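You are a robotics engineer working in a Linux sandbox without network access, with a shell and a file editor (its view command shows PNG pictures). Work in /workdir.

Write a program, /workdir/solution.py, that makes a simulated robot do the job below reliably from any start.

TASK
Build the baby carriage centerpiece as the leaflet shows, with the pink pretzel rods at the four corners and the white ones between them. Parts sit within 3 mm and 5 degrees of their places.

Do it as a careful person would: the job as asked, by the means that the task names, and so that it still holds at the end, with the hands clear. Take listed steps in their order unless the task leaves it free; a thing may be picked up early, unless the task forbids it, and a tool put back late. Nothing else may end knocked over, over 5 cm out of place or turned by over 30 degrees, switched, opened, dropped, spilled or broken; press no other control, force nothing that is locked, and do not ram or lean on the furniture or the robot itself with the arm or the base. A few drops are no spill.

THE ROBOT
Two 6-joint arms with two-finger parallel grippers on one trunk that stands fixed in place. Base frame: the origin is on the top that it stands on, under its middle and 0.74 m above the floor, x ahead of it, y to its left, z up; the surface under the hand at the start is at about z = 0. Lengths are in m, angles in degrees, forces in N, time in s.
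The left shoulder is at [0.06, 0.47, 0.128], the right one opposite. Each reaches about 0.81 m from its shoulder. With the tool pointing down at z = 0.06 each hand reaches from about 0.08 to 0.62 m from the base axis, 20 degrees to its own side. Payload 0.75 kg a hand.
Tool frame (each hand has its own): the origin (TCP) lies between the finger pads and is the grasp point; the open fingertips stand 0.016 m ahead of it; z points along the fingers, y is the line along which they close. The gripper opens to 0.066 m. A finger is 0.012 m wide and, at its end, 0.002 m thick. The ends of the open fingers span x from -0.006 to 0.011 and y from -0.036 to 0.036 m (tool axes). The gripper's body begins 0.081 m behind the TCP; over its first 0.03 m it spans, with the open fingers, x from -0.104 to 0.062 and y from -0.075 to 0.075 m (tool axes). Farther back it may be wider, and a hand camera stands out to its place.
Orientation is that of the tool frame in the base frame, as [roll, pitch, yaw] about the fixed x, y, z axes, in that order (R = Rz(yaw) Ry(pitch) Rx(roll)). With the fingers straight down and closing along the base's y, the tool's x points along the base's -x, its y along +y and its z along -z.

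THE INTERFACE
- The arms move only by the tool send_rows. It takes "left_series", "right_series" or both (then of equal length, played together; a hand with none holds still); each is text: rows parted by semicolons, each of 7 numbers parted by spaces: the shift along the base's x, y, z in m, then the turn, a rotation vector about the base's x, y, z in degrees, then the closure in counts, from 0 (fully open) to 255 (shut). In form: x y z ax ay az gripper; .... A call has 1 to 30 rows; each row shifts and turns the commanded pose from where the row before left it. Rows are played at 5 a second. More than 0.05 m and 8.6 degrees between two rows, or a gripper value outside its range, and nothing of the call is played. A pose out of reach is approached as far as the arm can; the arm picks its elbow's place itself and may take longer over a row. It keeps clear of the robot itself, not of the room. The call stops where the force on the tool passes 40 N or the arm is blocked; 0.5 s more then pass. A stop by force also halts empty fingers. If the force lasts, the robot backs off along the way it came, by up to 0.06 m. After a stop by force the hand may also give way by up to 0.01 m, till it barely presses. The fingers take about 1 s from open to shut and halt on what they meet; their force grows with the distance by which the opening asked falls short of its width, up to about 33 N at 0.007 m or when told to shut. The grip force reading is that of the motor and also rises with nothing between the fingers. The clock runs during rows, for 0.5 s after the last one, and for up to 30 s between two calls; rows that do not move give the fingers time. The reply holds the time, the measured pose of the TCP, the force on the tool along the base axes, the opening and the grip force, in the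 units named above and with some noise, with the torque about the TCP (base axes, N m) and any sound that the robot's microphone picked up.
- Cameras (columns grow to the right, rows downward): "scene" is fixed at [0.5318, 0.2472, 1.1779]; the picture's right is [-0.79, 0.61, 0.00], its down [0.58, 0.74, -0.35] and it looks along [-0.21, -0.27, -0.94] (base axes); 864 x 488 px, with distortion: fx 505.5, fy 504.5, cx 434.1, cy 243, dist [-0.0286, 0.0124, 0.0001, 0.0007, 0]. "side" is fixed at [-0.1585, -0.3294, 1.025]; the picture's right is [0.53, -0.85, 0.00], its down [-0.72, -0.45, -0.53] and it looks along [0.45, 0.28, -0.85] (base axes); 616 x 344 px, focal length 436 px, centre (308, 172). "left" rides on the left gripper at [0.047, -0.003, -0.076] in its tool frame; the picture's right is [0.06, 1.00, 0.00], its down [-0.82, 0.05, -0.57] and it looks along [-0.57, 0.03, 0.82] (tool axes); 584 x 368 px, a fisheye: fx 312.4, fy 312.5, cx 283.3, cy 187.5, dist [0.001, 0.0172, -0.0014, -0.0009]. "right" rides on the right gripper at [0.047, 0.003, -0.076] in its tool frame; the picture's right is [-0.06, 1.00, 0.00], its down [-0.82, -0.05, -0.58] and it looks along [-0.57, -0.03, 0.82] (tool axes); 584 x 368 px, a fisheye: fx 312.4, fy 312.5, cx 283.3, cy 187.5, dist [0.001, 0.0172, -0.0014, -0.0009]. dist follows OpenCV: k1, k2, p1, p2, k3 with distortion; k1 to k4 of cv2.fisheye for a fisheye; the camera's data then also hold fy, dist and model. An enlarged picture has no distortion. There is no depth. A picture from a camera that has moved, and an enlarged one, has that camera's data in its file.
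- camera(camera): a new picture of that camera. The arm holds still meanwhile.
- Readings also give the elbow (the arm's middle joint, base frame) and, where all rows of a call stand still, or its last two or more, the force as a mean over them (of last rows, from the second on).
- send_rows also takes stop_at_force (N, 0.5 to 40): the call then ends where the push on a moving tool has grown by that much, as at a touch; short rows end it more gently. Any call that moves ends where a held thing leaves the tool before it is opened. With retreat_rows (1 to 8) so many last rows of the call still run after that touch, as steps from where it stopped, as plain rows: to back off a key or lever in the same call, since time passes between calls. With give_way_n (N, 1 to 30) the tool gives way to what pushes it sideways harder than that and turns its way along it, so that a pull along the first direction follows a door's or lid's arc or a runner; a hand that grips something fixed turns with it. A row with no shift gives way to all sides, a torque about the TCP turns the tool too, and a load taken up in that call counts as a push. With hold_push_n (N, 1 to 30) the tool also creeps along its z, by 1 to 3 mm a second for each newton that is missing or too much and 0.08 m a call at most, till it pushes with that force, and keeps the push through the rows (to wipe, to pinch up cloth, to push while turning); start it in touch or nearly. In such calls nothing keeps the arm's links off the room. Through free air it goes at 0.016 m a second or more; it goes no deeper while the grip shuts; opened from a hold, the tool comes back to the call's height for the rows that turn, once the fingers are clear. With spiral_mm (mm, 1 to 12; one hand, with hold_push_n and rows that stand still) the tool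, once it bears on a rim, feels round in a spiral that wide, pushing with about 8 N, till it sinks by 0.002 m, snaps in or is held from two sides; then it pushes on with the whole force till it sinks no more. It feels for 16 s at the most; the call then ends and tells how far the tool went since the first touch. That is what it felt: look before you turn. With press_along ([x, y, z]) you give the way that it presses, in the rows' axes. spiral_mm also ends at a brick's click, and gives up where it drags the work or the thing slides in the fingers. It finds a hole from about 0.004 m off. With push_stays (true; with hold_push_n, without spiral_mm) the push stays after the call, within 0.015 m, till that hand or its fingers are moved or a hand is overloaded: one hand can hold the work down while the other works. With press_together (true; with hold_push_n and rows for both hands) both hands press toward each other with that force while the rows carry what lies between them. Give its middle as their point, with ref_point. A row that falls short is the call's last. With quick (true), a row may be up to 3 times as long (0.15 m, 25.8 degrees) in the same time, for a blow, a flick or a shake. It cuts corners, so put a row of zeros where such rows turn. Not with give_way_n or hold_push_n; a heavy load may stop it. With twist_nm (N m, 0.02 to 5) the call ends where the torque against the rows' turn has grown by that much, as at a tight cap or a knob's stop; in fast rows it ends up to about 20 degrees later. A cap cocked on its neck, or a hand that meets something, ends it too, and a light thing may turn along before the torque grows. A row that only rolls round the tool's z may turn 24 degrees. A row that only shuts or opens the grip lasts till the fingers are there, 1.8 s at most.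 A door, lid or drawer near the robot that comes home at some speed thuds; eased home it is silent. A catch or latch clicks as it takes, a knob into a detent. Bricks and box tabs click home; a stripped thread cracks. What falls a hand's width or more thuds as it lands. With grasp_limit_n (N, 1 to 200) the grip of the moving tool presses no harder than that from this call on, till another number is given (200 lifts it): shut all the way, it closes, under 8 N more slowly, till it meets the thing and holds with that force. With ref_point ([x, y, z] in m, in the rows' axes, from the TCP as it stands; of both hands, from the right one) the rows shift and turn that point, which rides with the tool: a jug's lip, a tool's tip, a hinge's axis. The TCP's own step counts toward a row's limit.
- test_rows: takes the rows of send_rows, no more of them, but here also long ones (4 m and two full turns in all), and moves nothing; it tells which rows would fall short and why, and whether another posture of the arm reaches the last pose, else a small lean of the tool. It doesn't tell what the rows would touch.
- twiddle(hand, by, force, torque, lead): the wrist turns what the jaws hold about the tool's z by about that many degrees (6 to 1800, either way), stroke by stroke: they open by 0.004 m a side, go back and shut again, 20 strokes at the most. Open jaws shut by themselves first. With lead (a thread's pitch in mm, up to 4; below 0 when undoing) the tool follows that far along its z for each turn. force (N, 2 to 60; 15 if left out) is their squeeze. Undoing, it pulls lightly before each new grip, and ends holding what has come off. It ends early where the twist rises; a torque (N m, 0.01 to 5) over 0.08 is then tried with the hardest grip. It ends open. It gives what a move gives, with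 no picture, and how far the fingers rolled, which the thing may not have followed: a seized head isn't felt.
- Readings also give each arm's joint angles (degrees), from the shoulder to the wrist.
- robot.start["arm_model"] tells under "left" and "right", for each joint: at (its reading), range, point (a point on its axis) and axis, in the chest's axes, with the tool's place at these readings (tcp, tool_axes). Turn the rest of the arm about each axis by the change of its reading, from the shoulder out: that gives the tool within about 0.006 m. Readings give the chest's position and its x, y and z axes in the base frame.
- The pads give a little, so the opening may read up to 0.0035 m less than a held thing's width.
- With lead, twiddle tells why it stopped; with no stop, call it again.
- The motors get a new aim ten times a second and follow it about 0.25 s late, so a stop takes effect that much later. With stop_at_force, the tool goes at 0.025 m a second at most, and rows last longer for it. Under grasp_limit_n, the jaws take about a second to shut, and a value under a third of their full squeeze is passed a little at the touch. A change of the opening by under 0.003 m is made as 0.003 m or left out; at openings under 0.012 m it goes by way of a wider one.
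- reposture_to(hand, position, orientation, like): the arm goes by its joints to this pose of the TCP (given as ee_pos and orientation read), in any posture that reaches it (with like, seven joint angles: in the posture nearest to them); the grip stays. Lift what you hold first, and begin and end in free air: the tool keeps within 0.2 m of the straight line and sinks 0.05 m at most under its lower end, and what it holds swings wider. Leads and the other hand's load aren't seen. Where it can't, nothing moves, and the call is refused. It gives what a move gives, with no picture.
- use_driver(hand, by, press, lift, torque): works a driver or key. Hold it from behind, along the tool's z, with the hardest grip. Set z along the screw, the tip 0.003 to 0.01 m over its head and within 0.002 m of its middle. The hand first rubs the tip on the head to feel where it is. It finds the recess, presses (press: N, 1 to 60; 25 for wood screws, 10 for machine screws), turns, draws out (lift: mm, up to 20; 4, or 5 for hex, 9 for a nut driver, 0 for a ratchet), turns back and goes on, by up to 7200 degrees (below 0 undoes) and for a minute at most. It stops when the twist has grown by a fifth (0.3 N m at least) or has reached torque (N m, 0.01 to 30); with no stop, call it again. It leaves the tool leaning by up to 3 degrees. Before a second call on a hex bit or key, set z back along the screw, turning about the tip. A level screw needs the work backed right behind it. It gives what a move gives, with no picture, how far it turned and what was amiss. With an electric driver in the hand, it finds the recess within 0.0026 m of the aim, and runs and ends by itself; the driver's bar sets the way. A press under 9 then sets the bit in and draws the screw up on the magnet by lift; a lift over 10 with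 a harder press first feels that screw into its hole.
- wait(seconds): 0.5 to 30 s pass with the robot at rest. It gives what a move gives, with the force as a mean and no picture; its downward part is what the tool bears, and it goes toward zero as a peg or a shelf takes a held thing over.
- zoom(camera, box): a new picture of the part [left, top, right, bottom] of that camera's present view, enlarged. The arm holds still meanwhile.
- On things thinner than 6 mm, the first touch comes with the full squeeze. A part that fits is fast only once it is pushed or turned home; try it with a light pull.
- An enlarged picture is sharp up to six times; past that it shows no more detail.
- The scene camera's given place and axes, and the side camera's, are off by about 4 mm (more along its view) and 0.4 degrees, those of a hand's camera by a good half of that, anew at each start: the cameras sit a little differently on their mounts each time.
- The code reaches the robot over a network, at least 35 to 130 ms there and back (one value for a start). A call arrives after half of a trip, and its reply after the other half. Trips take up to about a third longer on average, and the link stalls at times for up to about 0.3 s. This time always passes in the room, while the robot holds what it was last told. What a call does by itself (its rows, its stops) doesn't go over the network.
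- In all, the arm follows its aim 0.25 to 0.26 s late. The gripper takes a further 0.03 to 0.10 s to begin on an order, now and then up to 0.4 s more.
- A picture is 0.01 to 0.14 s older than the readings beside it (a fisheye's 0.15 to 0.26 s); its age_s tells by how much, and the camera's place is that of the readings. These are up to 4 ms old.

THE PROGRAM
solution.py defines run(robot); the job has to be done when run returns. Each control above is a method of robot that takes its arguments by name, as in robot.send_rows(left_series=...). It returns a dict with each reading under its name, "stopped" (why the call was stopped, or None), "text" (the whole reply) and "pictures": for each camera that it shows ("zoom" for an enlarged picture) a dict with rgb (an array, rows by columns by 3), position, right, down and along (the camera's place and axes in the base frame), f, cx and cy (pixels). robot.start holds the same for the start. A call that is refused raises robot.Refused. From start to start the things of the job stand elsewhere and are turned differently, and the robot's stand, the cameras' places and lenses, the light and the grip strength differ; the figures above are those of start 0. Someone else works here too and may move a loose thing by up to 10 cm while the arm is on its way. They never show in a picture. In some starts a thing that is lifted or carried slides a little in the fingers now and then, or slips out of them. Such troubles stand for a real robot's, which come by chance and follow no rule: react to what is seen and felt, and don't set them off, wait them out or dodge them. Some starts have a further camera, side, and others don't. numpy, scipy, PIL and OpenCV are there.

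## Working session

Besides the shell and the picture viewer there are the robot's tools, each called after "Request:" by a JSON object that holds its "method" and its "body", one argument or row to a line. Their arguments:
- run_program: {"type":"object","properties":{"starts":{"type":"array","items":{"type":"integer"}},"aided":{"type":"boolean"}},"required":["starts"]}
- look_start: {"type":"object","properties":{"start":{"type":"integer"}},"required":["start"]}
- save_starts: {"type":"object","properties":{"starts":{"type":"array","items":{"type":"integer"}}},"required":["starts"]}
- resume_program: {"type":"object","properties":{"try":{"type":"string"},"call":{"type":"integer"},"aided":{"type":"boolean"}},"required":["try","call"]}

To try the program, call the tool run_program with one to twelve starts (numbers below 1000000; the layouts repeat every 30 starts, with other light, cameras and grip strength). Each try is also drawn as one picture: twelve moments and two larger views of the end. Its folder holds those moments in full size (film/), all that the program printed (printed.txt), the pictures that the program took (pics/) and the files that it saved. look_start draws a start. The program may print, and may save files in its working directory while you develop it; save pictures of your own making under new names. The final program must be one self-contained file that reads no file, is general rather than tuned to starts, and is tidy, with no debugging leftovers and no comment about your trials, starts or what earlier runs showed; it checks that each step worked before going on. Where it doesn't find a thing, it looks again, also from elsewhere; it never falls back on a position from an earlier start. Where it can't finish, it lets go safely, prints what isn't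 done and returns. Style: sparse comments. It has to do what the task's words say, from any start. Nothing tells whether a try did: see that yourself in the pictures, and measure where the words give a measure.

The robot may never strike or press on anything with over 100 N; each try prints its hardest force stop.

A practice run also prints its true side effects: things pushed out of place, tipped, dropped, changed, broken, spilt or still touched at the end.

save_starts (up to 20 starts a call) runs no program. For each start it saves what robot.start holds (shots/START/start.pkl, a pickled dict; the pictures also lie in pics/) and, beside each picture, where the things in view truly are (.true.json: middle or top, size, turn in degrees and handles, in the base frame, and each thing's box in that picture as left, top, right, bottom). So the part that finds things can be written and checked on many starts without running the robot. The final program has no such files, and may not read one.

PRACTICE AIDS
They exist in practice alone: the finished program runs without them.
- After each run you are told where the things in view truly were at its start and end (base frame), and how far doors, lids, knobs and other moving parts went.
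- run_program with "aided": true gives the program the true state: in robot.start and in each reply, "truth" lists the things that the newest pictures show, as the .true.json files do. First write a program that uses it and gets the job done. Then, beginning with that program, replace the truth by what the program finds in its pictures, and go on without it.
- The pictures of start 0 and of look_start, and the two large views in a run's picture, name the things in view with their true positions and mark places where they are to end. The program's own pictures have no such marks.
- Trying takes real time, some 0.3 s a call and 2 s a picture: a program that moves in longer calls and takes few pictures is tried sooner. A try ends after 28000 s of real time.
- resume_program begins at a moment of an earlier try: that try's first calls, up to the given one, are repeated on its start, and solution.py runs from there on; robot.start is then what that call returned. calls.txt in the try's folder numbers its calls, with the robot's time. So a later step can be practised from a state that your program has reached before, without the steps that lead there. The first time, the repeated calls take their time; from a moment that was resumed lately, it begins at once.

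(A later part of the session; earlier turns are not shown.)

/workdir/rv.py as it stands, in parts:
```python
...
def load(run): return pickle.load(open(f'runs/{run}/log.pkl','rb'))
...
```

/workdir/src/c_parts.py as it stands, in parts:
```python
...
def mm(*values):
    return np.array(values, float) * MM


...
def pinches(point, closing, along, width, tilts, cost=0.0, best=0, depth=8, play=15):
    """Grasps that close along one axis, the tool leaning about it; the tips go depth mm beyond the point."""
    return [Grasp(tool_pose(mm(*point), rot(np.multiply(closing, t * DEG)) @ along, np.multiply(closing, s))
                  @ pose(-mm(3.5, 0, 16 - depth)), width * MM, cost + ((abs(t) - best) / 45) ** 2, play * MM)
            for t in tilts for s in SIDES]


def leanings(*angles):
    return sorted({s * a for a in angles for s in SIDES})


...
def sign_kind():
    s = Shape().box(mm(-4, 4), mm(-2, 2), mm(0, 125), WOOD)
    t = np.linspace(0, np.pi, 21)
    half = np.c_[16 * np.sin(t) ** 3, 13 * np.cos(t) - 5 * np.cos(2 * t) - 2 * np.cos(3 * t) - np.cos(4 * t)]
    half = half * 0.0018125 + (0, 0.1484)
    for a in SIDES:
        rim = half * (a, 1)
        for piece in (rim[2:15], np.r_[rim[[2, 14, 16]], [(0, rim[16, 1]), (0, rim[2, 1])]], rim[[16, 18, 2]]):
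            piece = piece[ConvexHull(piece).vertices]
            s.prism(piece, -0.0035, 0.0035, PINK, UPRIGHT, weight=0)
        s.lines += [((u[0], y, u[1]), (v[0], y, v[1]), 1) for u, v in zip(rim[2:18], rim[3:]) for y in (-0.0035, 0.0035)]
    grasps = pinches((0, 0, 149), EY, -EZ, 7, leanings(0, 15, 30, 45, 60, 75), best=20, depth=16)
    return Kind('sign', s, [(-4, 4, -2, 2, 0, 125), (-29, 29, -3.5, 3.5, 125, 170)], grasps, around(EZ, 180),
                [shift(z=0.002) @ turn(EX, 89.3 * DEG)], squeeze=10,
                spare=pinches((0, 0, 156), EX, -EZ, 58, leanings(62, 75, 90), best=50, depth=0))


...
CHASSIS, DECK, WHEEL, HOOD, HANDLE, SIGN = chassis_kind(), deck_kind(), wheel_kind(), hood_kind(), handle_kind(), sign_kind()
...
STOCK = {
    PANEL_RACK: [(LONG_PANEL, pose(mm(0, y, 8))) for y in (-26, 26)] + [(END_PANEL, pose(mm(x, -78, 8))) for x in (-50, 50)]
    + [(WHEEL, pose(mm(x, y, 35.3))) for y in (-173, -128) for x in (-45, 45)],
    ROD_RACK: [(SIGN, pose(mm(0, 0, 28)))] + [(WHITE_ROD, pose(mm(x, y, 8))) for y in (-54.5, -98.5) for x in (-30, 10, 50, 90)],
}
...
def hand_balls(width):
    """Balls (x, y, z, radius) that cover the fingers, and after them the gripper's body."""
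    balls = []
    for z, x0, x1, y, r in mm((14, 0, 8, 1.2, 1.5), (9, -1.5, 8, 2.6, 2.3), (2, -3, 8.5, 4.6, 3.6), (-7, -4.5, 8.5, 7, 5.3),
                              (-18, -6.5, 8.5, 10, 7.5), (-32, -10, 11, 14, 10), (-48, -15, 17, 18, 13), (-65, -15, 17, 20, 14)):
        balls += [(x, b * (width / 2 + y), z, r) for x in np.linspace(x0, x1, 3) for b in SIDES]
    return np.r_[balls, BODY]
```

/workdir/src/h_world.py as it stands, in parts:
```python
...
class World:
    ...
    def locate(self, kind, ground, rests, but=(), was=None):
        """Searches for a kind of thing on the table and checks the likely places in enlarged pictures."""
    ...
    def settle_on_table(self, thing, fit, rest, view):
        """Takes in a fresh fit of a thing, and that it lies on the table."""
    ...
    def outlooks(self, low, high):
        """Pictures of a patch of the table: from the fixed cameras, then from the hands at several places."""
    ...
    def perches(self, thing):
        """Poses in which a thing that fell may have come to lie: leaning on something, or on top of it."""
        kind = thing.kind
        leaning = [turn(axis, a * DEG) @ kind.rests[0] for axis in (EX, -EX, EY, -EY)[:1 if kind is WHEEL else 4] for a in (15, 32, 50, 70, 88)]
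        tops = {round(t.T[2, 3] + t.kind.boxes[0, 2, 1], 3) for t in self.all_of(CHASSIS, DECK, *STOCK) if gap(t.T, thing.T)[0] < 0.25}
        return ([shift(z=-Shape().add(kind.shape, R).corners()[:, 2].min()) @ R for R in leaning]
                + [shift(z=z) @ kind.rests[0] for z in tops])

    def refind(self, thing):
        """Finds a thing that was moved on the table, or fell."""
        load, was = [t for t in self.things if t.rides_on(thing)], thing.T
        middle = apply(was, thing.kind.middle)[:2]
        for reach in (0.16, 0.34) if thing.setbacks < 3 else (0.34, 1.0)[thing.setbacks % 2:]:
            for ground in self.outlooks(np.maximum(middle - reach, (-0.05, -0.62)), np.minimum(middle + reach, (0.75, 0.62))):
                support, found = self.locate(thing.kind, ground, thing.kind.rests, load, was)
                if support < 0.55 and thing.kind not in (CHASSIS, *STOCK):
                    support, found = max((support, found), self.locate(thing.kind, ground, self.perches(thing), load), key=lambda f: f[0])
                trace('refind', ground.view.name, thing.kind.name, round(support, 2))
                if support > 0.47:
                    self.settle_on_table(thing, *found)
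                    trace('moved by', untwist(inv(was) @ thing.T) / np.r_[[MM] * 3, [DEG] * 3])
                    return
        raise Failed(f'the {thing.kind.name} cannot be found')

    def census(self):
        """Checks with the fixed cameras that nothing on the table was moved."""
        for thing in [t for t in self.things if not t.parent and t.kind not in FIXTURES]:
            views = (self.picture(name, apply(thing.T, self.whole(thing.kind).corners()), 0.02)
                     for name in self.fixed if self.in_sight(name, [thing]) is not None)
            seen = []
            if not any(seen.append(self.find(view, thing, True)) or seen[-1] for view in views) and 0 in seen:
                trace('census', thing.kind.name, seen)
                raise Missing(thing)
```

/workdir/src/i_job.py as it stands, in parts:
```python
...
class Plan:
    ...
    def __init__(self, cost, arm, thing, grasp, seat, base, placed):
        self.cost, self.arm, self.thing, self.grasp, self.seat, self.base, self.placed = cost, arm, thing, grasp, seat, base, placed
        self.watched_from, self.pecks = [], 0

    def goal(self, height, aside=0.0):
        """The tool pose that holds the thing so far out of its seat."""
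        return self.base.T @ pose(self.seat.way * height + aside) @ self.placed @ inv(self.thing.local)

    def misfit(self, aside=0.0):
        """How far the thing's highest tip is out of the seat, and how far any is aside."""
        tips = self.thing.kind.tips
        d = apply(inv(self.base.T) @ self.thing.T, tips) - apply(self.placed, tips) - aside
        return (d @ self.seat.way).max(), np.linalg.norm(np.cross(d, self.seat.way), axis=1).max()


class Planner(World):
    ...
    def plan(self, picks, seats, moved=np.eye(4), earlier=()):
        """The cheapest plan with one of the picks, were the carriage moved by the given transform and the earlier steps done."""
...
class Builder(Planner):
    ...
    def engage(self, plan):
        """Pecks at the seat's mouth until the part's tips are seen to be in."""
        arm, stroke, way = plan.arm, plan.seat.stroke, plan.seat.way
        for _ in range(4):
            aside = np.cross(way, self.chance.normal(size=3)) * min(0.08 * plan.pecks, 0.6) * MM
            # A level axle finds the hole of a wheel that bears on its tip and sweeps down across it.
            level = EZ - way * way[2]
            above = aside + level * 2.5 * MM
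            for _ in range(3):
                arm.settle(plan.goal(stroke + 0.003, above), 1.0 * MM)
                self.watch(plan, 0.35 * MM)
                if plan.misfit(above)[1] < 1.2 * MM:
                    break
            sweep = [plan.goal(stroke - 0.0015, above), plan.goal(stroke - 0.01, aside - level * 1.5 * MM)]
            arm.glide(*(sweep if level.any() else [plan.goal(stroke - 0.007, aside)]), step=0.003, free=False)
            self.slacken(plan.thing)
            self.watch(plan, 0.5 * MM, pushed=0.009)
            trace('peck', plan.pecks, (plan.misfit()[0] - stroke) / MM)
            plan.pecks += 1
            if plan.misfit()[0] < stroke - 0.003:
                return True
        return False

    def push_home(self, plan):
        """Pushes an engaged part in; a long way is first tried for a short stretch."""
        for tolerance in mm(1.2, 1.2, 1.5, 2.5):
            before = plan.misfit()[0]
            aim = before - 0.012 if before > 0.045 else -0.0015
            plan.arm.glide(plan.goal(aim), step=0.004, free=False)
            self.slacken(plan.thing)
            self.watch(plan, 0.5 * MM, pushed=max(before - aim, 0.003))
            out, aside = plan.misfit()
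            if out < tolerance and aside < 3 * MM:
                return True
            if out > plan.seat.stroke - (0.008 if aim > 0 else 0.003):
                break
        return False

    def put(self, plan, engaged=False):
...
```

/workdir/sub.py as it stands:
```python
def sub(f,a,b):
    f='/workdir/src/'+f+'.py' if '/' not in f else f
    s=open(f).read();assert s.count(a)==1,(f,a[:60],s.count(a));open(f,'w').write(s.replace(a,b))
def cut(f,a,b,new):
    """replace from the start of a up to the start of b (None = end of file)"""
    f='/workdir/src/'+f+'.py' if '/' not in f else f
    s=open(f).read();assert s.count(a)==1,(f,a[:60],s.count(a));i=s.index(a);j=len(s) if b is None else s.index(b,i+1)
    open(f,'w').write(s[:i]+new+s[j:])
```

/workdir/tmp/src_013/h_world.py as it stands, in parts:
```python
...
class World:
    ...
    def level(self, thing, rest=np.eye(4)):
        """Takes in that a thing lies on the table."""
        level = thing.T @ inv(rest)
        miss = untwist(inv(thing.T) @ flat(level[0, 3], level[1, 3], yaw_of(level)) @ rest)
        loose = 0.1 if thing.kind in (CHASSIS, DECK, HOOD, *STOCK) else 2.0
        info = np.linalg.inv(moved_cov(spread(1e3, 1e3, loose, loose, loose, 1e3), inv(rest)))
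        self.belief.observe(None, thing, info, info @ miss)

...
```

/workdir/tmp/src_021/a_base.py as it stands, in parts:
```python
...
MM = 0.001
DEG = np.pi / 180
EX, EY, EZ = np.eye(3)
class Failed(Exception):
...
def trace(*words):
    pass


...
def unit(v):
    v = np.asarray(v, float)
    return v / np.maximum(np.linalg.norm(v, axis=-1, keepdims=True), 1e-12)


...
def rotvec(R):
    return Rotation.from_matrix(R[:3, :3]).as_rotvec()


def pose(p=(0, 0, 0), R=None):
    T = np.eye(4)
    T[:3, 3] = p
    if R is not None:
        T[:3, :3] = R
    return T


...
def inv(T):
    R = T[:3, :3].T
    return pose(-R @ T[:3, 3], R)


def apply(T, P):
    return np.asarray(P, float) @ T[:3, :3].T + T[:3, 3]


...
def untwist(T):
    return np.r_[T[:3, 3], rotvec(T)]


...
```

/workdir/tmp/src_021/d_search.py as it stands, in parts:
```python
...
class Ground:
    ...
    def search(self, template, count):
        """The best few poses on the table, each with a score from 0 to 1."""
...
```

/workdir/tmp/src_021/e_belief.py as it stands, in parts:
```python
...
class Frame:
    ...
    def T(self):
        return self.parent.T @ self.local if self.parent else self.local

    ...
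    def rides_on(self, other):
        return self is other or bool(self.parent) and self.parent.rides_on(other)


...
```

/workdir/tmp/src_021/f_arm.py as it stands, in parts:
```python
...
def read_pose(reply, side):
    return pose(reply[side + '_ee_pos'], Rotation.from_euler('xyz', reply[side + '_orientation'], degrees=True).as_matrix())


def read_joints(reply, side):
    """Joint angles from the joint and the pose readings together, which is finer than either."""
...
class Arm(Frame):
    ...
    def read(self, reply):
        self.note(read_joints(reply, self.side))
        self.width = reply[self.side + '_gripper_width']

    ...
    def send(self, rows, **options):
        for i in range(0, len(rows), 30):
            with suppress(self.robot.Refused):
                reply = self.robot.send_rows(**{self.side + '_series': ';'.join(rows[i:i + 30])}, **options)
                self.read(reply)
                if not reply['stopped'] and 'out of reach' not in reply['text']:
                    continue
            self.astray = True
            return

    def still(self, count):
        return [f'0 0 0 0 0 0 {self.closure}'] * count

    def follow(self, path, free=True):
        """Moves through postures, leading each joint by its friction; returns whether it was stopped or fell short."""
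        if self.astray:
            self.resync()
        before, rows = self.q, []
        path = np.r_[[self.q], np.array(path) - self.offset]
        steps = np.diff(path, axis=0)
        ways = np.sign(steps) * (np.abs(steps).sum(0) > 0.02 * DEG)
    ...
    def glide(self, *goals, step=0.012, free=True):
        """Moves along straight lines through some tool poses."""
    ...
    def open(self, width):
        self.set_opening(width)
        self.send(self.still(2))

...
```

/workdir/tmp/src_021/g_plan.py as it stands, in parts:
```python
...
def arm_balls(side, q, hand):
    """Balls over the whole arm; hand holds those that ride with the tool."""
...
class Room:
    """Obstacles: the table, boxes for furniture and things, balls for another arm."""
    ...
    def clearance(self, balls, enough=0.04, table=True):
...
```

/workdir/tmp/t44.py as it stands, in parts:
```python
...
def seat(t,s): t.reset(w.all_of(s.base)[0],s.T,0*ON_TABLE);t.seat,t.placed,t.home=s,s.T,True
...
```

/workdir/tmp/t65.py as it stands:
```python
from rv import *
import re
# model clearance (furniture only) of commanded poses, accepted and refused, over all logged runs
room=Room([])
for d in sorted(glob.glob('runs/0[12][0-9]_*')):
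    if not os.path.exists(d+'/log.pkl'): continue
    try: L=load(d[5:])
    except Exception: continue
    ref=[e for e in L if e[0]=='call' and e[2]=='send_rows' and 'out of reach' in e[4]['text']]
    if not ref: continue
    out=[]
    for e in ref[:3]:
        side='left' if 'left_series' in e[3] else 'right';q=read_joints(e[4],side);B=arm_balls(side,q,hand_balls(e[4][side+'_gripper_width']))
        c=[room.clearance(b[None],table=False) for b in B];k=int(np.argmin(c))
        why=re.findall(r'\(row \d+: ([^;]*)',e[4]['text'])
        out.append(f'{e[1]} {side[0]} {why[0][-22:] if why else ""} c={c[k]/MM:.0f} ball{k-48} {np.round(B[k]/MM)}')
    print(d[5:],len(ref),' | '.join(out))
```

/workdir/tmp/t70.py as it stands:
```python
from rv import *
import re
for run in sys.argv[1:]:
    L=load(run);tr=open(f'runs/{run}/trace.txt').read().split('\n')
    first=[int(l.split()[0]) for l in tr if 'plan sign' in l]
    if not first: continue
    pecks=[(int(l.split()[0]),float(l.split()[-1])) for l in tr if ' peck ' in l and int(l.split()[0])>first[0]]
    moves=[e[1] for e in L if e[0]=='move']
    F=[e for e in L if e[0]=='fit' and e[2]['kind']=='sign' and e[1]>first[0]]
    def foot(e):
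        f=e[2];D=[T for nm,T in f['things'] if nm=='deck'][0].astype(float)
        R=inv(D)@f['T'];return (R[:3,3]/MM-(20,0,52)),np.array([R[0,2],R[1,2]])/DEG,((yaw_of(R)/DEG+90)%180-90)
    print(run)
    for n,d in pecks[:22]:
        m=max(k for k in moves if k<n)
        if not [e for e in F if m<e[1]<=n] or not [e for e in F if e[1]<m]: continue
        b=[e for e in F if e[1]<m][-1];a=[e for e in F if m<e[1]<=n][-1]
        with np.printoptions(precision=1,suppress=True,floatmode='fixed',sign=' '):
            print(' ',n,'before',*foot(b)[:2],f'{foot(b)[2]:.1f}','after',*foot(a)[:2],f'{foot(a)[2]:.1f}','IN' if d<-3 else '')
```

```bash
cd /workdir && ls runs/*/self.pkl; ./py - <<'E'
from dev import *
f=glob.glob('runs/*/self.pkl')[-1];C,out=pickle.load(open(f,'rb'))
P=[o for o in out if o[0]=='pole']
for o in P[:4]: print(o[2][:700],'\n')
E
./py tmp/t65.py
```

```text
runs/018_start13/self.pkl
runs/019_start13/self.pkl
right hand would fall short: row 23, 24, 25, 26, 27, 28, 29, 30 (row 23: the arm would meet the robot's body; short by 0.006 m and 0.0 degrees; no clear posture reaches the last pose from here) 

right hand would fall short: row 2, 3, 4, 29, 30 (row 2: joint 5 at its end (1 is at the shoulder); short by 0.02 m and 2.0 degrees; no clear posture reaches the last pose from here; it does with the tool turned by [19.0, 23.0, -6.0] degrees about the base axes) 

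right hand would fall short: row 16, 17, 18, 19, 20, 21, 22, 23, 24, 25, 26, 27, 28, 29, 30 (row 16: the arm would meet the robot's body; short by 0.011 m and 0.0 degrees; no clear posture reaches the last pose from here) 

right hand would fall short: row 26, 27, 28, 29, 30 (row 26: the arm would meet the robot's body; short by 0.007 m and 0.0 degrees; no clear posture reaches the last pose from here; it does with the tool turned by [14.0, 27.0, -2.0] degrees about the base axes) 

016_start13 2 732 r  meet the robot's body c=-2 ball-8 [ 178. -483.   95.   13.] | 733 r  meet the robot's body c=-1 ball-14 [ 177. -472.   86.   10.]
016_start18 77 907 r  meet the robot's body c=2 ball13 [-60. -59. 332.  31.] | 916 r (1 is at the shoulder) c=40 ball-48 [ 297. -456.  294.    2.] | 919 r (1 is at the shoulder) c=40 ball-48 [ 307. -455.  300.    2.]
016_start35 126 420 l  meet the robot's body c=-10 ball14 [75. 30. 72. 28.] | 421 l  meet the robot's body c=-10 ball14 [75. 30. 72. 28.] | 423 l  meet the robot's body c=-10 ball14 [75. 30. 72. 28.]
024_start97 36 523 l  meet the robot's body c=-19 ball13 [69. 17. 73. 31.] | 528 l  meet the robot's body c=-19 ball13 [69. 17. 72. 31.] | 533 l  meet the robot's body c=-19 ball13 [69. 17. 72. 31.]
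```

```bash
cd /workdir && rm -f tmp/a.png && ./py - <<'E'
from dev import *
im=cv2.imread('start0/pics/000_scene.png');im2=cv2.imread('start0/pics/000_side.png')
a=cv2.resize(im,None,fx=1.2,fy=1.2);b=cv2.resize(im2,(a.shape[1],int(im2.shape[0]*a.shape[1]/im2.shape[1])))
cv2.imwrite('tmp/a.png',np.vstack([a,b]))
E
```

```text
(no output)
```

View /workdir/tmp/a.png

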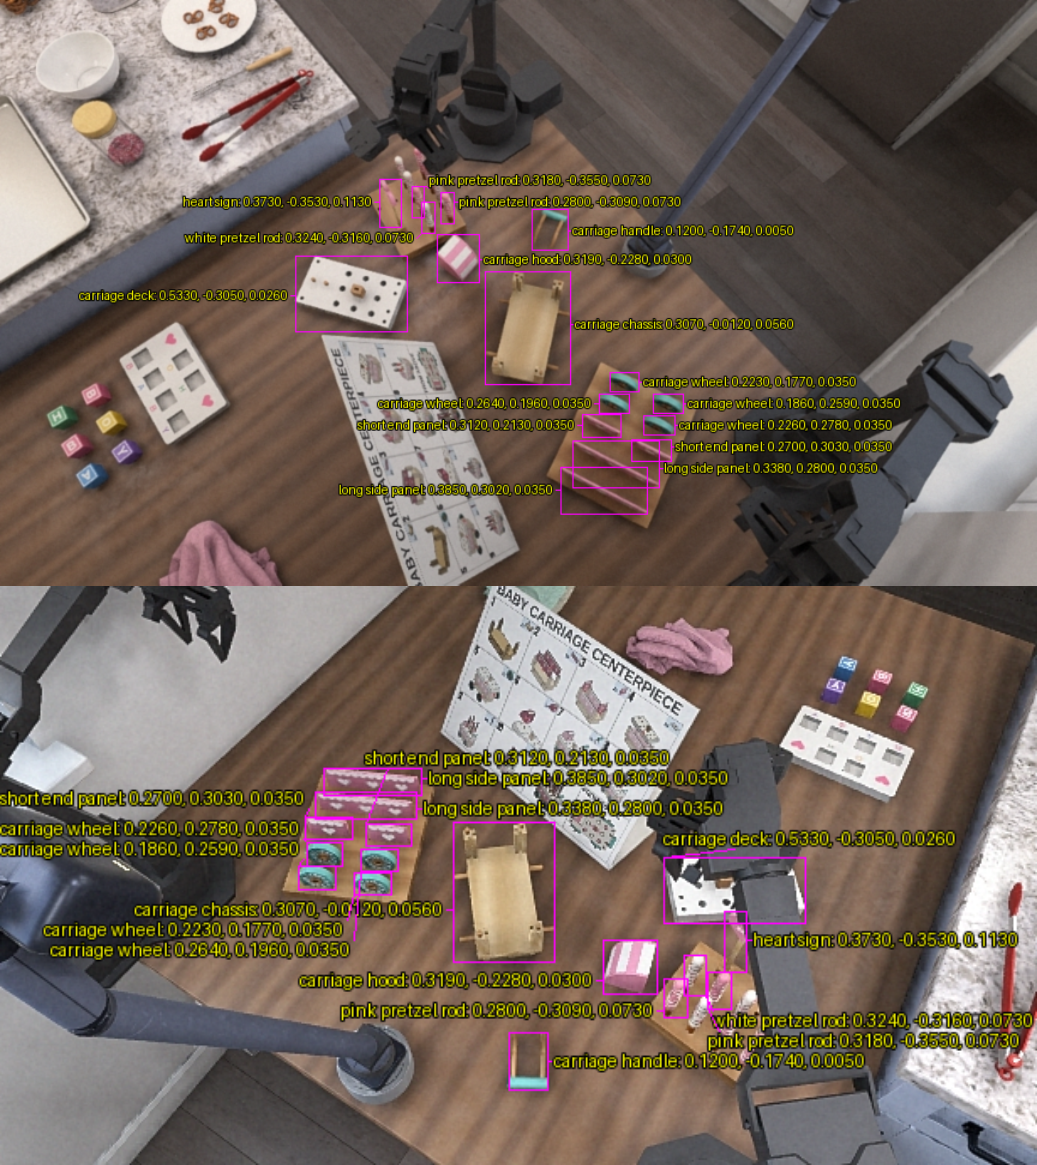

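```bash
cd /workdir && sed -n 1,151p src/a_base.py | grep -v "^$" | head -130; grep -n "" runs/024_start97/calls.txt | sed -n '565,570p' | cut -c1-160
cat > tmp/x_guard.py <<'E'
def main(robot):
    import itertools, re
    rng=np.random.default_rng(0);out=[]
    def row(A,B,g=255):
        return ' '.join([f'{v:.4f}' for v in B[:3,3]-A[:3,3]]+[f'{v:.2f}' for v in rotvec(B[:3,:3]@A[:3,:3].T)/DEG]+[str(g)])
    def ask(rows):
        try: return robot.test_rows(left_series=rows)['text']
        except robot.Refused as e: return 'REFUSED '+str(e)
    r=robot.wait(seconds=0.5);T=read_pose(r,'left');print(T.round(4))
    print(ask('0 0 0 0 0 0 255'))
    for d in itertools.product((-1,0,1),repeat=3):
        if any(d):
            res=[]
            for s in (0.002,0.005,0.012,0.025,0.045):
                v=unit(d)*s;t=ask(f'{v[0]:.4f} {v[1]:.4f} {v[2]:.4f} 0 0 0 255');m=re.search(r'short by ([\d.]+) m',t)
                res.append(m[1] if m else 'ok' if 'short' not in t else '?')
            print(d,res)
    for k in range(3):
        for a in (-8,-3,3,8):
            v=np.eye(3)[k]*a;t=ask(f'0 0 0 {v[0]} {v[1]} {v[2]} 255');print('rot',k,a,t[:120])
    try:
        q=read_joints(r,'left');G=pose(mm(20,0,40))@T
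        ang=Rotation.from_matrix(G[:3,:3]).as_euler('xyz',degrees=True)
        robot.reposture_to(hand='left',position=G[:3,3].tolist(),orientation=ang.tolist());print('reposture ok')
    except robot.Refused as e: print('reposture',e)
E
./build.sh tmp/x_guard.py
```

```text
"""Builds the baby carriage centerpiece: model-based vision steers two soft arms through the leaflet's ten steps."""
from contextlib import suppress
from functools import cached_property
import cv2
import numpy as np
from scipy import ndimage
from scipy.linalg import block_diag
from scipy.spatial import ConvexHull
from scipy.spatial.distance import cdist
from scipy.spatial.transform import Rotation
MM = 0.001
DEG = np.pi / 180
EX, EY, EZ = np.eye(3)
class Failed(Exception):
    pass
def trace(*words):
    pass
def cheapest(options, count=1):
    return sorted((o for o in options if o[0] < np.inf), key=lambda o: o[0])[:count]
# ---------------------------------------------------------------- poses
def unit(v):
    v = np.asarray(v, float)
    return v / np.maximum(np.linalg.norm(v, axis=-1, keepdims=True), 1e-12)
def rot(v):
    return cv2.Rodrigues(np.asarray(v, float))[0]
def rotvec(R):
    return Rotation.from_matrix(R[:3, :3]).as_rotvec()
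def pose(p=(0, 0, 0), R=None):
    T = np.eye(4)
    T[:3, 3] = p
    if R is not None:
        T[:3, :3] = R
    return T
def shift(x=0.0, y=0.0, z=0.0):
    return pose((x, y, z))
def turn(axis, angle):
    return pose(R=rot(np.asarray(axis, float) * angle))
def flat(x, y, yaw, z=0.0):
    return pose((x, y, z), rot(EZ * yaw))
def inv(T):
    R = T[:3, :3].T
    return pose(-R @ T[:3, 3], R)
def apply(T, P):
    return np.asarray(P, float) @ T[:3, :3].T + T[:3, 3]
def yaw_of(T):
    return np.arctan2(T[1, 0], T[0, 0])
def wrap(a, period=2 * np.pi):
    return (a + period / 2) % period - period / 2
def twist(v):
    return pose(v[:3], rot(v[3:]))
def untwist(T):
    return np.r_[T[:3, 3], rotvec(T)]
def gap(A, B):
    return np.linalg.norm(A[:3, 3] - B[:3, 3]), np.linalg.norm(rotvec(inv(A) @ B))
def blend(A, B, s):
    return pose(A[:3, 3] + s * (B[:3, 3] - A[:3, 3]), A[:3, :3] @ rot(s * rotvec(inv(A) @ B)))
def tool_pose(p, along, closing):
    z = unit(along)
    y = unit(np.asarray(closing, float) - z * np.dot(closing, z))
    return pose(p, np.c_[np.cross(y, z), y, z])
# ---------------------------------------------------------------- kinematics
SHOULDER = {'left': np.array([0.06, 0.47, 0.128]), 'right': np.array([0.06, -0.47, 0.128])}
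SPIN = {'left': np.array([-1, 1, 1, -1, 1, -1.0]), 'right': np.ones(6)}
ELBOW_X, UPPER, FORE, HAND = 0.0595, 0.3, 0.3, 0.1998
Q_LOW = np.array([-175, -104, 21, -175, -105, -175]) * DEG
Q_HIGH = np.array([175, 70, 178, 175, 126, 175]) * DEG
def chain(side, q):
    """Frames of the six joints and of the tool."""
    steps = (SHOULDER[side], (0, 0, 0), (ELBOW_X, 0, UPPER), (0, 0, 0.2), (0, 0, FORE - 0.2), (0, 0, 0.105))
    T, frames = np.eye(4), []
    for step, axis, angle in zip(steps, (EZ, EY, EY, EZ, EY, EZ), q):
        T = T @ pose(step, rot(axis * angle))
        frames.append(T)
    return frames + [T @ shift(z=HAND - 0.105)]
def fk(side, q):
    return chain(side, q)[-1]
def jacobian(side, q):
    frames = chain(side, q)
    axes = np.array([f[:3, k] for f, k in zip(frames, (2, 1, 1, 2, 1, 2))])
    arms = frames[-1][:3, 3] - np.array([f[:3, 3] for f in frames[:6]])
    return np.r_[np.cross(axes, arms).T, axes.T]
def ik(side, T, near=None):
    """Elbow-up joint angles for a tool pose, or None if it is out of reach."""
    w = T[:3, 3] - HAND * T[:3, 2] - SHOULDER[side]
    upper, lean = np.hypot(ELBOW_X, UPPER), np.arctan2(ELBOW_X, UPPER)
    c = (w @ w - upper ** 2 - FORE ** 2) / (2 * upper * FORE)
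    if abs(c) > 1:
        return None
    bend = np.arccos(c)
    q1 = np.arctan2(w[1], w[0])
    q2 = np.arctan2(np.hypot(w[0], w[1]), w[2]) - np.arctan2(FORE * np.sin(bend), upper + FORE * c) - lean
    q3 = bend + lean
    M = (rot(EZ * q1) @ rot(EY * (q2 + q3))).T @ T[:3, :3]
    q4, q5, q6 = np.arctan2(M[1, 2], M[0, 2]), np.arccos(np.clip(M[2, 2], -1, 1)), np.arctan2(M[2, 1], -M[2, 0])
    q = np.array([q1, q2, q3, q4, q5, q6])
    if near is None:
        return q
    both = [near + wrap(s - near) for s in (q, np.array([q1, q2, q3, q4 + np.pi, -q5, q6 + np.pi]))]
    return min(both, key=lambda s: np.abs(s - near).sum())
565:565 940.5 s send_rows
566:566 952.6 s zoom
567:567 952.9 s zoom
568:568 953.1 s zoom
569:569 953.3 s zoom
570:570 953.5 s zoom
2588 solution.py
```

Request:
{"method": "resume_program", "body": {
  "try": "024_start97",
  "call": 565
}}

```text
start 97: the program ran to its end; ended at 946 s after 145 calls; force stops 0; side effects: wc wheel0 is still touched; picture: runs/025_start97/film.png
truly, at the start (base frame, m): carriage chassis middle [0.316, -0.019, 0.056], turned -149.0 degrees; long side panel middle [0.314, 0.275, 0.035], turned -112.0 degrees; short end panel middle [0.285, 0.341, 0.035], turned -112.0 degrees; long side panel middle [0.363, 0.256, 0.035], turned -112.0 degrees; short end panel middle [0.248, 0.248, 0.035], turned -112.0 degrees; carriage wheel middle [0.195, 0.371, 0.035], turned -112.0 degrees; carriage wheel middle [0.161, 0.288, 0.035], turned -112.0 degrees; carriage wheel middle [0.236, 0.355, 0.035], turned -112.0 degrees; carriage wheel middle [0.203, 0.271, 0.035], turned -112.0 degrees; carriage deck middle [0.532, -0.277, 0.026], turned 21.0 degrees; carriage hood middle [0.342, -0.223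, 0.03], turned -108.0 degrees; carriage handle middle [0.219, -0.181, 0.005], turned -16.0 degrees; heart sign middle [0.287, -0.346, 0.113], turned -77.0 degrees; pink pretzel rod middle [0.185, -0.338, 0.073], turned -77.0 degrees; white pretzel rod middle [0.228, -0.329, 0.073], turned -77.0 degrees; pink pretzel rod middle [0.236, -0.368, 0.073], turned -77.0 degrees
truly, at the end (base frame, m): carriage chassis middle [0.29, -0.05, 0.057], turned 56.0 degrees; long side panel middle [0.323, -0.073, 0.072], turned 56.0 degrees; short end panel middle [0.242, -0.121, 0.073], turned 146.0 degrees; long side panel middle [0.259, -0.028, 0.074], turned 56.0 degrees; short end panel middle [0.339, 0.021, 0.073], turned 146.0 degrees; carriage wheel middle [0.196, -0.052, 0.034], turned 53.0 degrees; carriage wheel middle [0.368, -0.035, 0.029], turned -124.0 degrees; carriage wheel middle [0.275, 0.028, 0.031], turned 56.0 degrees; carriage wheel middle [0.305, -0.128, 0.029], turned -124.0 degrees; carriage deck middle [0.291, -0.05, 0.127], turned -124.0 degrees; carriage hood middle [0.342, -0.223, 0.03], turned -108.0 degrees; carriage handle middle [0.219, -0.181, 0.005], turned -16.0 degrees; heart sign middle [0.287, -0.346, 0.113], turned -77.0 degrees; pink pretzel rod middle [0.185, -0.338, 0.073], turned -77.0 degrees; white pretzel rod middle [0.228, -0.329, 0.073], turned -77.0 degrees; pink pretzel rod middle [0.236, -0.368, 0.073], turned -77.0 degrees
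66 ]
 [-0.4823 -0.7724 -0.4132 -0.0649]
 [ 0.6481  0.0027 -0.7615  0.0441]
 [ 0.      0.      0.      1.    ]]
every row is in reach
(-1, -1, -1) ['ok', '0.005', '0.012', '0.025', '0.045']
(-1, -1, 0) ['ok', '0.005', '0.012', '0.025', '0.045']
(-1, -1, 1) ['ok', '0.005', '0.012', '0.025', '0.046']
(-1, 0, -1) ['ok', '0.005', '0.012', '0.025', '0.045']
(-1, 0, 0) ['ok', '0.005', '0.012', '0.025', '0.045']
(-1, 0, 1) ['ok', '0.005', '0.012', '0.025', '0.045']
(-1, 1, -1) ['ok', '0.005', '0.012', '0.025', '0.045']
(-1, 1, 0) ['ok', '0.005', '0.012', '0.025', '0.045']
(-1, 1, 1) ['ok', '0.005', '0.012', '0.025', '0.045']
(0, -1, -1) ['ok', '0.005', '0.012', '0.025', '0.045']
(0, -1, 0) ['ok', '0.005', '0.012', '0.025', '0.045']
(0, -1, 1) ['ok', '0.005', '0.012', '0.025', '0.045']
(0, 0, -1) ['ok', '0.004', '0.01', '0.022', '0.039']
(0, 0, 1) ['ok', '0.005', '0.011', '0.022', 'ok']
(0, 1, -1) ['ok', 'ok', 'ok', '0.015', '0.035']
(0, 1, 0) ['ok', 'ok', 'ok', 'ok', 'ok']
(0, 1, 1) ['ok', 'ok', 'ok', 'ok', 'ok']
(1, -1, -1) ['ok', 'ok', 'ok', '0.008', '0.027']
(1, -1, 0) ['ok', 'ok', 'ok', 'ok', 'ok']
(1, -1, 1) ['ok', 'ok', 'ok', 'ok', 'ok']
(1, 0, -1) ['ok', 'ok', 'ok', 'ok', 'ok']
(1, 0, 0) ['ok', 'ok', 'ok', 'ok', 'ok']
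(1, 0, 1) ['ok', 'ok', 'ok', 'ok', 'ok']
(1, 1, -1) ['ok', 'ok', 'ok', 'ok', 'ok']
(1, 1, 0) ['ok', 'ok', 'ok', 'ok', 'ok']
(1, 1, 1) ['ok', 'ok', 'ok', 'ok', 'ok']
rot 0 -8 left hand would fall short: row 1 (row 1: the arm would meet the robot's body; short by 0.0 m and 4.0 degrees; no clear 
rot 0 -3 every row is in reach
rot 0 3 left hand would fall short: row 1 (row 1: the arm would meet the robot's body; short by 0.0 m and 3.0 degrees; no clear 
rot 0 8 left hand would fall short: row 1 (row 1: the arm would meet the robot's body; short by 0.0 m and 8.0 degrees; no clear 
rot 1 -8 left hand would fall short: row 1 (row 1: the arm would meet the robot's body; short by 0.0 m and 8.0 degrees; no clear 
rot 1 -3 left hand would fall short: row 1 (row 1: the arm would meet the robot's body; short by 0.0 m and 3.0 degrees; no clear 
rot 1 3 every row is in reach
rot 1 8 every row is in reach
rot 2 -8 every row is in reach
rot 2 -3 every row is in reach
rot 2 3 left hand would fall short: row 1 (row 1: the arm would meet the robot's body; short by 0.0 m and 3.0 degrees; no clear 
rot 2 8 left hand would fall short: row 1 (row 1: the arm would meet the robot's body; short by 0.0 m and 8.0 degrees; no clear 
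reposture ok
real 42s cpu 1s calls 145
```

```bash
cd /workdir && cp -r src src_pre26
cat > tmp/e30.py <<'E'
from sub import *
sub('i_job',"        self.watched_from, self.pecks = [], 0\n","        self.watched_from, self.pecks, self.lead = [], 0, np.zeros(3)\n")
sub('i_job','''    def misfit(self, aside=0.0):
        """How far the thing's highest tip is out of the seat, and how far any is aside."""
        tips = self.thing.kind.tips
        d = apply(inv(self.base.T) @ self.thing.T, tips) - apply(self.placed, tips) - aside
        return (d @ self.seat.way).max(), np.linalg.norm(np.cross(d, self.seat.way), axis=1).max()
''','''    def offsets(self):
        tips = self.thing.kind.tips
        return apply(inv(self.base.T) @ self.thing.T, tips) - apply(self.placed, tips)

    def misfit(self, aside=0.0):
        """How far the thing's highest tip is out of the seat, and how far any is aside."""
        d = self.offsets() - aside
        return (d @ self.seat.way).max(), np.linalg.norm(np.cross(d, self.seat.way), axis=1).max()

    def allow_for(self, meant):
        """Leads the next push against the side to which this one has strayed."""
        miss = self.offsets().mean(0) - meant
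        self.lead = np.clip(self.lead - 0.5 * np.clip(miss - self.seat.way * (miss @ self.seat.way), -3 * MM, 3 * MM), -4 * MM, 4 * MM)
''')
sub('i_job','''            above = aside + level * 2.5 * MM
''','''            meant = aside - level * 1.5 * MM
            above, below = aside + plan.lead + level * 2.5 * MM, meant + plan.lead
''')
sub('i_job','''            sweep = [plan.goal(stroke - 0.0015, above), plan.goal(stroke - 0.01, aside - level * 1.5 * MM)]
            arm.glide(*(sweep if level.any() else [plan.goal(stroke - 0.007, aside)]), step=0.003, free=False)
''','''            sweep = [plan.goal(stroke - 0.0015, above), plan.goal(stroke - 0.01, below)]
            arm.glide(*(sweep if level.any() else [plan.goal(stroke - 0.007, below)]), step=0.003, free=False)
''')
sub('i_job','''            trace('peck', plan.pecks, (plan.misfit()[0] - stroke) / MM)
            plan.pecks += 1
            if plan.misfit()[0] < stroke - 0.003:
                return True
''','''            trace('peck', plan.pecks, plan.lead / MM, (plan.misfit()[0] - stroke) / MM)
            plan.pecks += 1
            if plan.misfit()[0] < stroke - 0.003:
                return True
            plan.allow_for(meant)
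''')
sub('i_job','''            plan.arm.glide(plan.goal(aim), step=0.004, free=False)
''','''            plan.arm.glide(plan.goal(aim, plan.lead), step=0.004, free=False)
''')
sub('i_job','''            if out > plan.seat.stroke - (0.008 if aim > 0 else 0.003):
                break
''','''            if out > plan.seat.stroke - (0.008 if aim > 0 else 0.003):
                break
            plan.allow_for(0.0)
''')
sub('c_parts',"pinches((0, 0, 149), EY, -EZ, 7, leanings(0, 15, 30, 45, 60, 75), best=20, depth=16)","pinches((0, 0, 142), EY, -EZ, 7, leanings(0, 15, 30, 45, 60, 75), best=20, depth=4)")
sub('f_arm','''                if not reply['stopped'] and 'out of reach' not in reply['text']:
                    continue
            self.astray = True
            return
''','''                if not reply['stopped'] and 'out of reach' not in reply['text']:
                    continue
                if 'robot\\'s body' in reply['text']:
                    self.sidestep()
            self.astray = True
            return

    def sidestep(self):
        """Steps away from the robot's own body, along which the arm is not let move."""
        room, balls = Room([]), arm_balls(self.side, self.q, hand_balls(self.width))
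        away = unit([room.clearance(balls + np.r_[e, 0] * MM, table=False) - room.clearance(balls, table=False) for e in np.eye(3)])
        row = ' '.join(f'{v:.4f}' for v in 0.02 * away) + f' 0 0 0 {self.closure}'
        trace('sidestep', self.side, away)
        self.read(self.robot.send_rows(**{self.side + '_series': row}))
''')
E
./py tmp/e30.py; grep -h "refind" runs/02[0-4]*/trace.txt runs/01[4-9]*/trace.txt | awk '{$1="";$2="";print}' | sort | uniq -c | sort -k4 | cut -c1-60 | paste - - | head -40
```

```text
      1   refind scene chassis 0.53	      1   refind scene chassis 0.54
      1   refind scene chassis 0.57	      2   refind scene chassis 0.78
      3   refind scene chassis 0.79	      1   refind scene chassis 0.8
      1   refind scene chassis 0.85	      2   refind scene chassis 0.86
      1   refind scene chassis 0.87	      1   refind scene deck 0.83
      1   refind scene deck 0.9	      1   refind scene deck 0.93
      1   refind scene deck 0.94	      2   refind scene handle 0.21
      1   refind side handle 0.5	      1   refind scene handle 0.68
      1   refind side handle 0.7	      1   refind scene handle 0.72
      2   refind scene handle 0.78	      3   refind scene handle 0.79
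      1   refind scene handle 0.87	      2   refind scene handle 0.89
      1   refind scene handle 0.91	      1   refind scene hood 0.52
      1   refind scene hood 0.58	      1   refind scene hood 0.62
      1   refind scene hood 0.63	      1   refind scene hood 0.81
      1   refind scene hood 0.92	      1   refind scene pink rod 0.73
      1   refind scene rod rack 0.49	      1   refind scene rod rack 0.51
      1   refind scene rod rack 0.6	      1   refind scene rod rack 0.61
      1   refind scene rod rack 0.62	      1   refind scene rod rack 0.63
      1   refind scene rod rack 0.64	      1   refind scene rod rack 0.65
      1   refind scene sign 0.53	      1   refind scene sign 0.56
      1   refind scene sign 0.58	      1   refind scene sign 0.69
      1   refind scene sign 0.86	      6   refind side wheel 0.0
      1   refind left wheel 0.11	      1   refind left wheel 0.12
      2   refind left wheel 0.14	      1   refind left wheel 0.19
      1   refind scene wheel 0.26	      3   refind scene wheel 0.33
      1   refind left wheel 0.34	      1   refind scene wheel 0.35
      1   refind scene wheel 0.42	      1   refind scene wheel 0.65
```

```bash
cd /workdir && cat > tmp/t74.py <<'E'
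from rv import *
n=0
for d in sorted(glob.glob('runs/0[12][0-9]_*')):
    if not os.path.exists(d+'/log.pkl') or d[5:8] in('018','019','022','023','025'): continue
    try: L=load(d[5:])
    except Exception: continue
    n+=1
    tr=open(d+'/trace.txt').read().split('\n')
    for i,e in enumerate(L):
        if e[0]=='call' and e[4].get('stopped') and 'left the tool' in e[4]['stopped']:
            side='left' if 'left_series' in e[3] else 'right'
            held=[x[6] for x in L[max(0,i-30):i+3] if x[0]=='arm' and x[2]==side][-1]
            lifted=max([int(l.split()[0]) for l in tr if ' gripped ' in l and int(l.split()[0])<=e[1]],default=0)
            print(d[5:],e[1],held,'gripped at',lifted,np.round(e[4][side+'_ee_pos'],3),'rows',len(e[3][side+'_series'].split(';')),e[4]['stopped'][:20],[l.split(' ',2)[2][:50] for l in tr if l and e[1]<int(l.split()[0])<e[1]+25 and ('moved by' in l or 'refind' in l)][:3])
print(n,'runs')
E
./py tmp/t74.py
```

```text
015_start18 529 hood gripped at 528 [ 0.17 -0.21  0.03] rows 11 stopped in row 3 (ri ['refind scene hood 0.81', 'moved by [ 14.9   56.81  -7.9    0.1   -0.   -91.0']
016_start35 775 wheel gripped at 287 [0.29 0.1  0.02] rows 10 stopped in row 5 (le ['refind scene wheel 0.26', 'refind side wheel 0.0', 'refind left wheel 0.14']
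020_start61 216 deck gripped at 215 [ 0.53 -0.32  0.09] rows 11 stopped in row 11 (r ['refind scene deck 0.93', 'moved by [  2.73   0.58 -42.01  -0.17   0.18   2.4']
021_start75 253 deck gripped at 250 [ 0.49 -0.27  0.14] rows 30 stopped in row 10 (r ['refind scene deck 0.83', 'moved by [ 44.66  13.59 -88.39   5.53  -0.82  -3. ']
024_start100 1392 sign gripped at 1315 [ 0.2  -0.05  0.3 ] rows 7 stopped in row 7 (ri ['refind scene sign 0.53', 'moved by [-104.    -36.16 -146.19   69.37   67.68 ']
024_start96 236 deck gripped at 235 [ 0.5  -0.35  0.08] rows 11 stopped in row 11 (r ['refind scene deck 0.9', 'moved by [  2.87  -3.23 -38.91   0.03  -0.14  -2.6']
55 runs
```

```bash
cd /workdir && cat > tmp/e31.py <<'E'
from sub import *
cut('h_world','    def refind(self, thing):','    def census(self):','''    def refind(self, thing):
        """Finds a thing that was moved on the table, or fell."""
        load, was, kind = [t for t in self.things if t.rides_on(thing)], thing.T, thing.kind
        middle, bulky, best = apply(was, kind.middle)[:2], kind in (CHASSIS, *STOCK), (0.47, None)
        patches = [(np.maximum(middle - reach, (-0.1, -0.62)), np.minimum(middle + reach, (0.75, 0.62)))
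                   for reach in ((0.16, 0.34) if thing.setbacks < 3 else (0.34, 1.0)[thing.setbacks % 2:])]
        for ground in (ground for patch in patches for ground in self.outlooks(*patch)):
            sightings = [best, self.locate(kind, ground, kind.rests, load, was)]
            if sightings[1][0] < 0.6 and not bulky:
                sightings.append(self.locate(kind, ground, self.perches(thing), load))
            best = max(sightings, key=lambda sighting: sighting[0])
            trace('refind', ground.view.name, kind.name, np.array([s[0] for s in sightings]))
            if best[0] > (0.47 if bulky else 0.6):
                break
        if not best[1]:
            raise Failed(f'the {kind.name} cannot be found')
        self.settle_on_table(thing, *best[1])
        trace('moved by', untwist(inv(was) @ thing.T) / np.r_[[MM] * 3, [DEG] * 3])

''')
E
./py tmp/e31.py; sed -n '/def refind/,/def census/p' src/h_world.py | tail -8; cat src/d_search.py | sed -n 1,86p; cat tmp/fake.py | head -70
```

```text
            if best[0] > (0.47 if bulky else 0.6):
                break
        if not best[1]:
            raise Failed(f'the {kind.name} cannot be found')
        self.settle_on_table(thing, *best[1])
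        trace('moved by', untwist(inv(was) @ thing.T) / np.r_[[MM] * 3, [DEG] * 3])

    def census(self):


# ---------------------------------------------------------------- searching a picture for things on the table

CELL, LEVEL = 0.0025, 0.008
TINTS = {TEAL: (0, -1, 0), PINK: (0, 0.45, -0.8), WHITE: (0.6, 0, -0.4)}


class Template:
    """Edge and colour samples of a shape as seen from above."""

    def __init__(self, shape):
        centre, radius = shape.bounds
        self.centre, self.radius = np.r_[centre[:2], 0], np.linalg.norm((shape.corners() - centre)[:, :2], axis=1).max()
        eye = self.centre + (0.001, 0.002, 3.0)
        view = View(dict(rgb=np.zeros((1600, 1600, 3), np.uint8), position=eye, right=EX, down=-EY, along=-EZ, f=8000, cx=800, cy=800))
        e = Edges(shape, np.eye(4), view, step=8)
        rows = np.flatnonzero(np.abs(e.along[:, 2]) < 0.9)
        rows = rows[np.unique(np.linspace(0, len(rows) - 1, 110).astype(int))]
        self.edges = [(p - self.centre, np.arctan2(n[1], n[0]), tuple(CONTRAST[a, b]))
                      for p, n, a, b in zip(e.P[rows], e.across[rows], *e.paint[:, rows])]
        spots = self.centre + np.c_[np.random.default_rng(0).uniform(-radius, radius, (6000, 2)), np.zeros(6000)]
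        t, paint, _ = shape.cast(eye, unit(spots - eye))
        hits = eye + unit(spots - eye) * np.minimum(t, 9)[:, None] - self.centre
        self.spots = [(hits[i], p) for p in TINTS for i in np.flatnonzero(paint == p)[:min(24, (paint == p).sum() // 3)]]


class Ground:
    """A picture laid out on level planes over a patch of the table."""

    def __init__(self, view, low, high):
        self.view, self.eye, self.low, self.high = view, view.T, low, high
        c = np.log(view.rgb.astype(np.float32) + 24) @ OPPONENTS
        self.colours = cv2.GaussianBlur(c, (0, 0), max(0.5, 0.4 * CELL * view.f / max(view.T[2, 3], 0.2)))

    def plane(self, xs, ys, z):
        """The colours on a plane, and their gradients."""
        X, Y = np.meshgrid(xs, ys, indexing='ij')
        self.view.T = self.eye
        uv = self.view.pixels(np.c_[X.ravel(), Y.ravel(), np.full(X.size, z)]).reshape(X.shape + (2,))
        c = cv2.remap(self.colours, uv.astype(np.float32), None, cv2.INTER_LINEAR, borderMode=cv2.BORDER_REPLICATE)
        seen = self.view.inside(uv, 1)
        gx, gy = (cv2.Sobel(c, -1, i, 1 - i, ksize=3, scale=1 / (8 * 0.03)) * seen[..., None] for i in (0, 1))
        return (c - np.median(c[seen][::7], 0) if seen.any() else c) * seen[..., None], gx, gy

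    @staticmethod
    def edge_map(gx, gy, sector, contrast):
        c, s = float(np.cos(sector * np.pi / 12)), float(np.sin(sector * np.pi / 12))
        across, along = gx * c + gy * s, gx * s - gy * c
        g = np.maximum(cv2.transform(across * across - 3 * along * along, np.ones((1, 3))), 0)
        if any(contrast):
            g *= cv2.transform(across, np.array([contrast], float)) > 0
        return cv2.dilate((g / (g + 2) * 255).astype(np.uint8), np.ones((2, 2), np.uint8))

    def search(self, template, count):
        """The best few poses on the table, each with a score from 0 to 1."""
        m, found = int(template.radius / CELL) + 2, []
        xs, ys = (np.arange(a - m * CELL, b + m * CELL, CELL) for a, b in zip(self.low, self.high))
        nx, ny = len(xs) - 2 * m, len(ys) - 2 * m
        yaws = np.linspace(0, 2 * np.pi, int(np.clip(template.radius / CELL * 3.2, 36, 150)), endpoint=False)
        scores = np.zeros((len(yaws), nx, ny), np.uint16)

        def vote(k, p, layer):
            i, j = m + np.round(rot(EZ * yaws[k])[:2] @ p / CELL).astype(int)
            scores[k] += layer[i:i + nx, j:j + ny]

        for level in {round(p[2] / LEVEL) for p, *_ in template.edges + template.spots}:
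            (colours, gx, gy), maps = self.plane(xs, ys, level * LEVEL), {}
            for p, angle, contrast in [e for e in template.edges if round(e[0][2] / LEVEL) == level]:
                for k, yaw in enumerate(yaws):
                    key = round((angle + yaw) / np.pi * 12) % (24 if any(contrast) else 12), contrast
                    if key not in maps:
                        maps[key] = self.edge_map(gx, gy, *key)
                    vote(k, p, maps[key])
            for p, paint in [s for s in template.spots if round(s[0][2] / LEVEL) == level]:
                if paint not in maps:
                    maps[paint] = (np.clip(colours @ np.float32(TINTS[paint]) / 0.4, 0, 1) * 255).astype(np.uint8)
                for k in range(len(yaws)):
                    vote(k, p, maps[paint])
        for _ in range(count):
            k, i, j = np.unravel_index(scores.argmax(), scores.shape)
            T = flat(xs[i + m], ys[j + m], yaws[k]) @ pose(-template.centre)
            found.append((scores[k, i, j] / (255 * len(template.edges + template.spots)), T))
            near = (k + np.arange(-(len(yaws) // 14), len(yaws) // 14 + 1)) % len(yaws)
            scores[near, max(i - 6, 0):i + 7, max(j - 6, 0):j + 7] = 0
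        return found
"""kinematic dry run of the whole job"""
from dev import *
import dev, time
from t_search import truth
class Fake:
    class Refused(Exception): pass
    def __init__(s,n): s.start=pickle.load(open(f'shots/{n}/start.pkl','rb'))
def follow(s,path,free=True): s.q=np.array(path[-1])-s.offset; s.width=s.width if s.closure==255 else OPEN*(1-s.closure/255)
Arm.follow=follow; Arm.resync=lambda s:setattr(s,'astray',False)
def op(s,w): s.set_opening(w); s.width=min(w,OPEN)
Arm.open=op
def world(n):
    Builder.build.__globals__['trace']=lambda *a:0
    w=Builder(Fake(n));tr=truth(n)
    for k,T in tr.items():
        if k is HANDLE: T=T@pose(-apply(k.rests[0],k.middle)*(1,1,0))@k.rests[0]
        if k is HANDLE and n==13: T=flat(.211,-.434,97*DEG,.019)@turn(EY,93*DEG)@pose(-HANDLE.middle)
        t=w.add(k,None,T,ON_TABLE);t.rest=k.rests[0]
        for p,S in STOCK.get(k,()): w.add(p,t,S,ON_TABLE)
    v=w.lenses['scene'];v.name='scene';w.survey_kitchen(v)
    for t in np.random.default_rng(n).permutation(w.all_of(WHITE_ROD))[:4]: t.kind=PINK_ROD
    for a in w.arms.values(): a.q=PARKED.copy()
    return w
def dry(n,verbose=False):
    w=world(n);t0=time.time();o=[]
    if len(w.things)<24: print(n,'incomplete',[t.kind.name for t in w.things if not t.parent]);return
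    def tr(what,*a):
        if what=='shove': o.append(f'<{a[2][0]} {a[3][:4]} {a[0][0]:.2f},{a[0][1]:.2f},{a[1]:.0f}>')
        if what=='plan': o.append(f'{a[0][0]}{a[1][0]}{a[2]:.1f}')
        if what=='detour': o.append(f'[detour {a[0][:4]} {a[1]:.1f} {a[2]:.1f}]')
        if what=='TROUBLE':
            o.append('!'+a[0][-34:])
            if sum(x[0]=='!' for x in o)>2: raise KeyboardInterrupt
        if verbose and what in('vantage',): o.append(f'(h{a[3]:.1f})')
    Builder.build.__globals__['trace']=tr
    ci=w.close_in
    def close_in(arm,thing,grasp):
        def shut(l): arm.width=grasp.width;arm.closure=255;return arm.width
        arm.shut=shut;ci(arm,thing,grasp)
    w.close_in=close_in;w.picture=lambda *a:1;w.rethink=lambda *a,**k:False;w.see=lambda *a,**k:1.0;w.doubt=lambda *a:0;w.in_sight=lambda *a:np.zeros((9,3))
    w.survey,w.calibrate_mount=lambda:0,lambda a:0
    try: w.build(); o.append('parked' if w.park_both() else 'NOPARK')
    except (Failed,KeyboardInterrupt) as e: o.append('FAILED')
    print(n,f'{time.time()-t0:.0f}s',*o,flush=True);return w
if __name__=='__main__':
    for n in map(int,sys.argv[1:]): dry(n)
```

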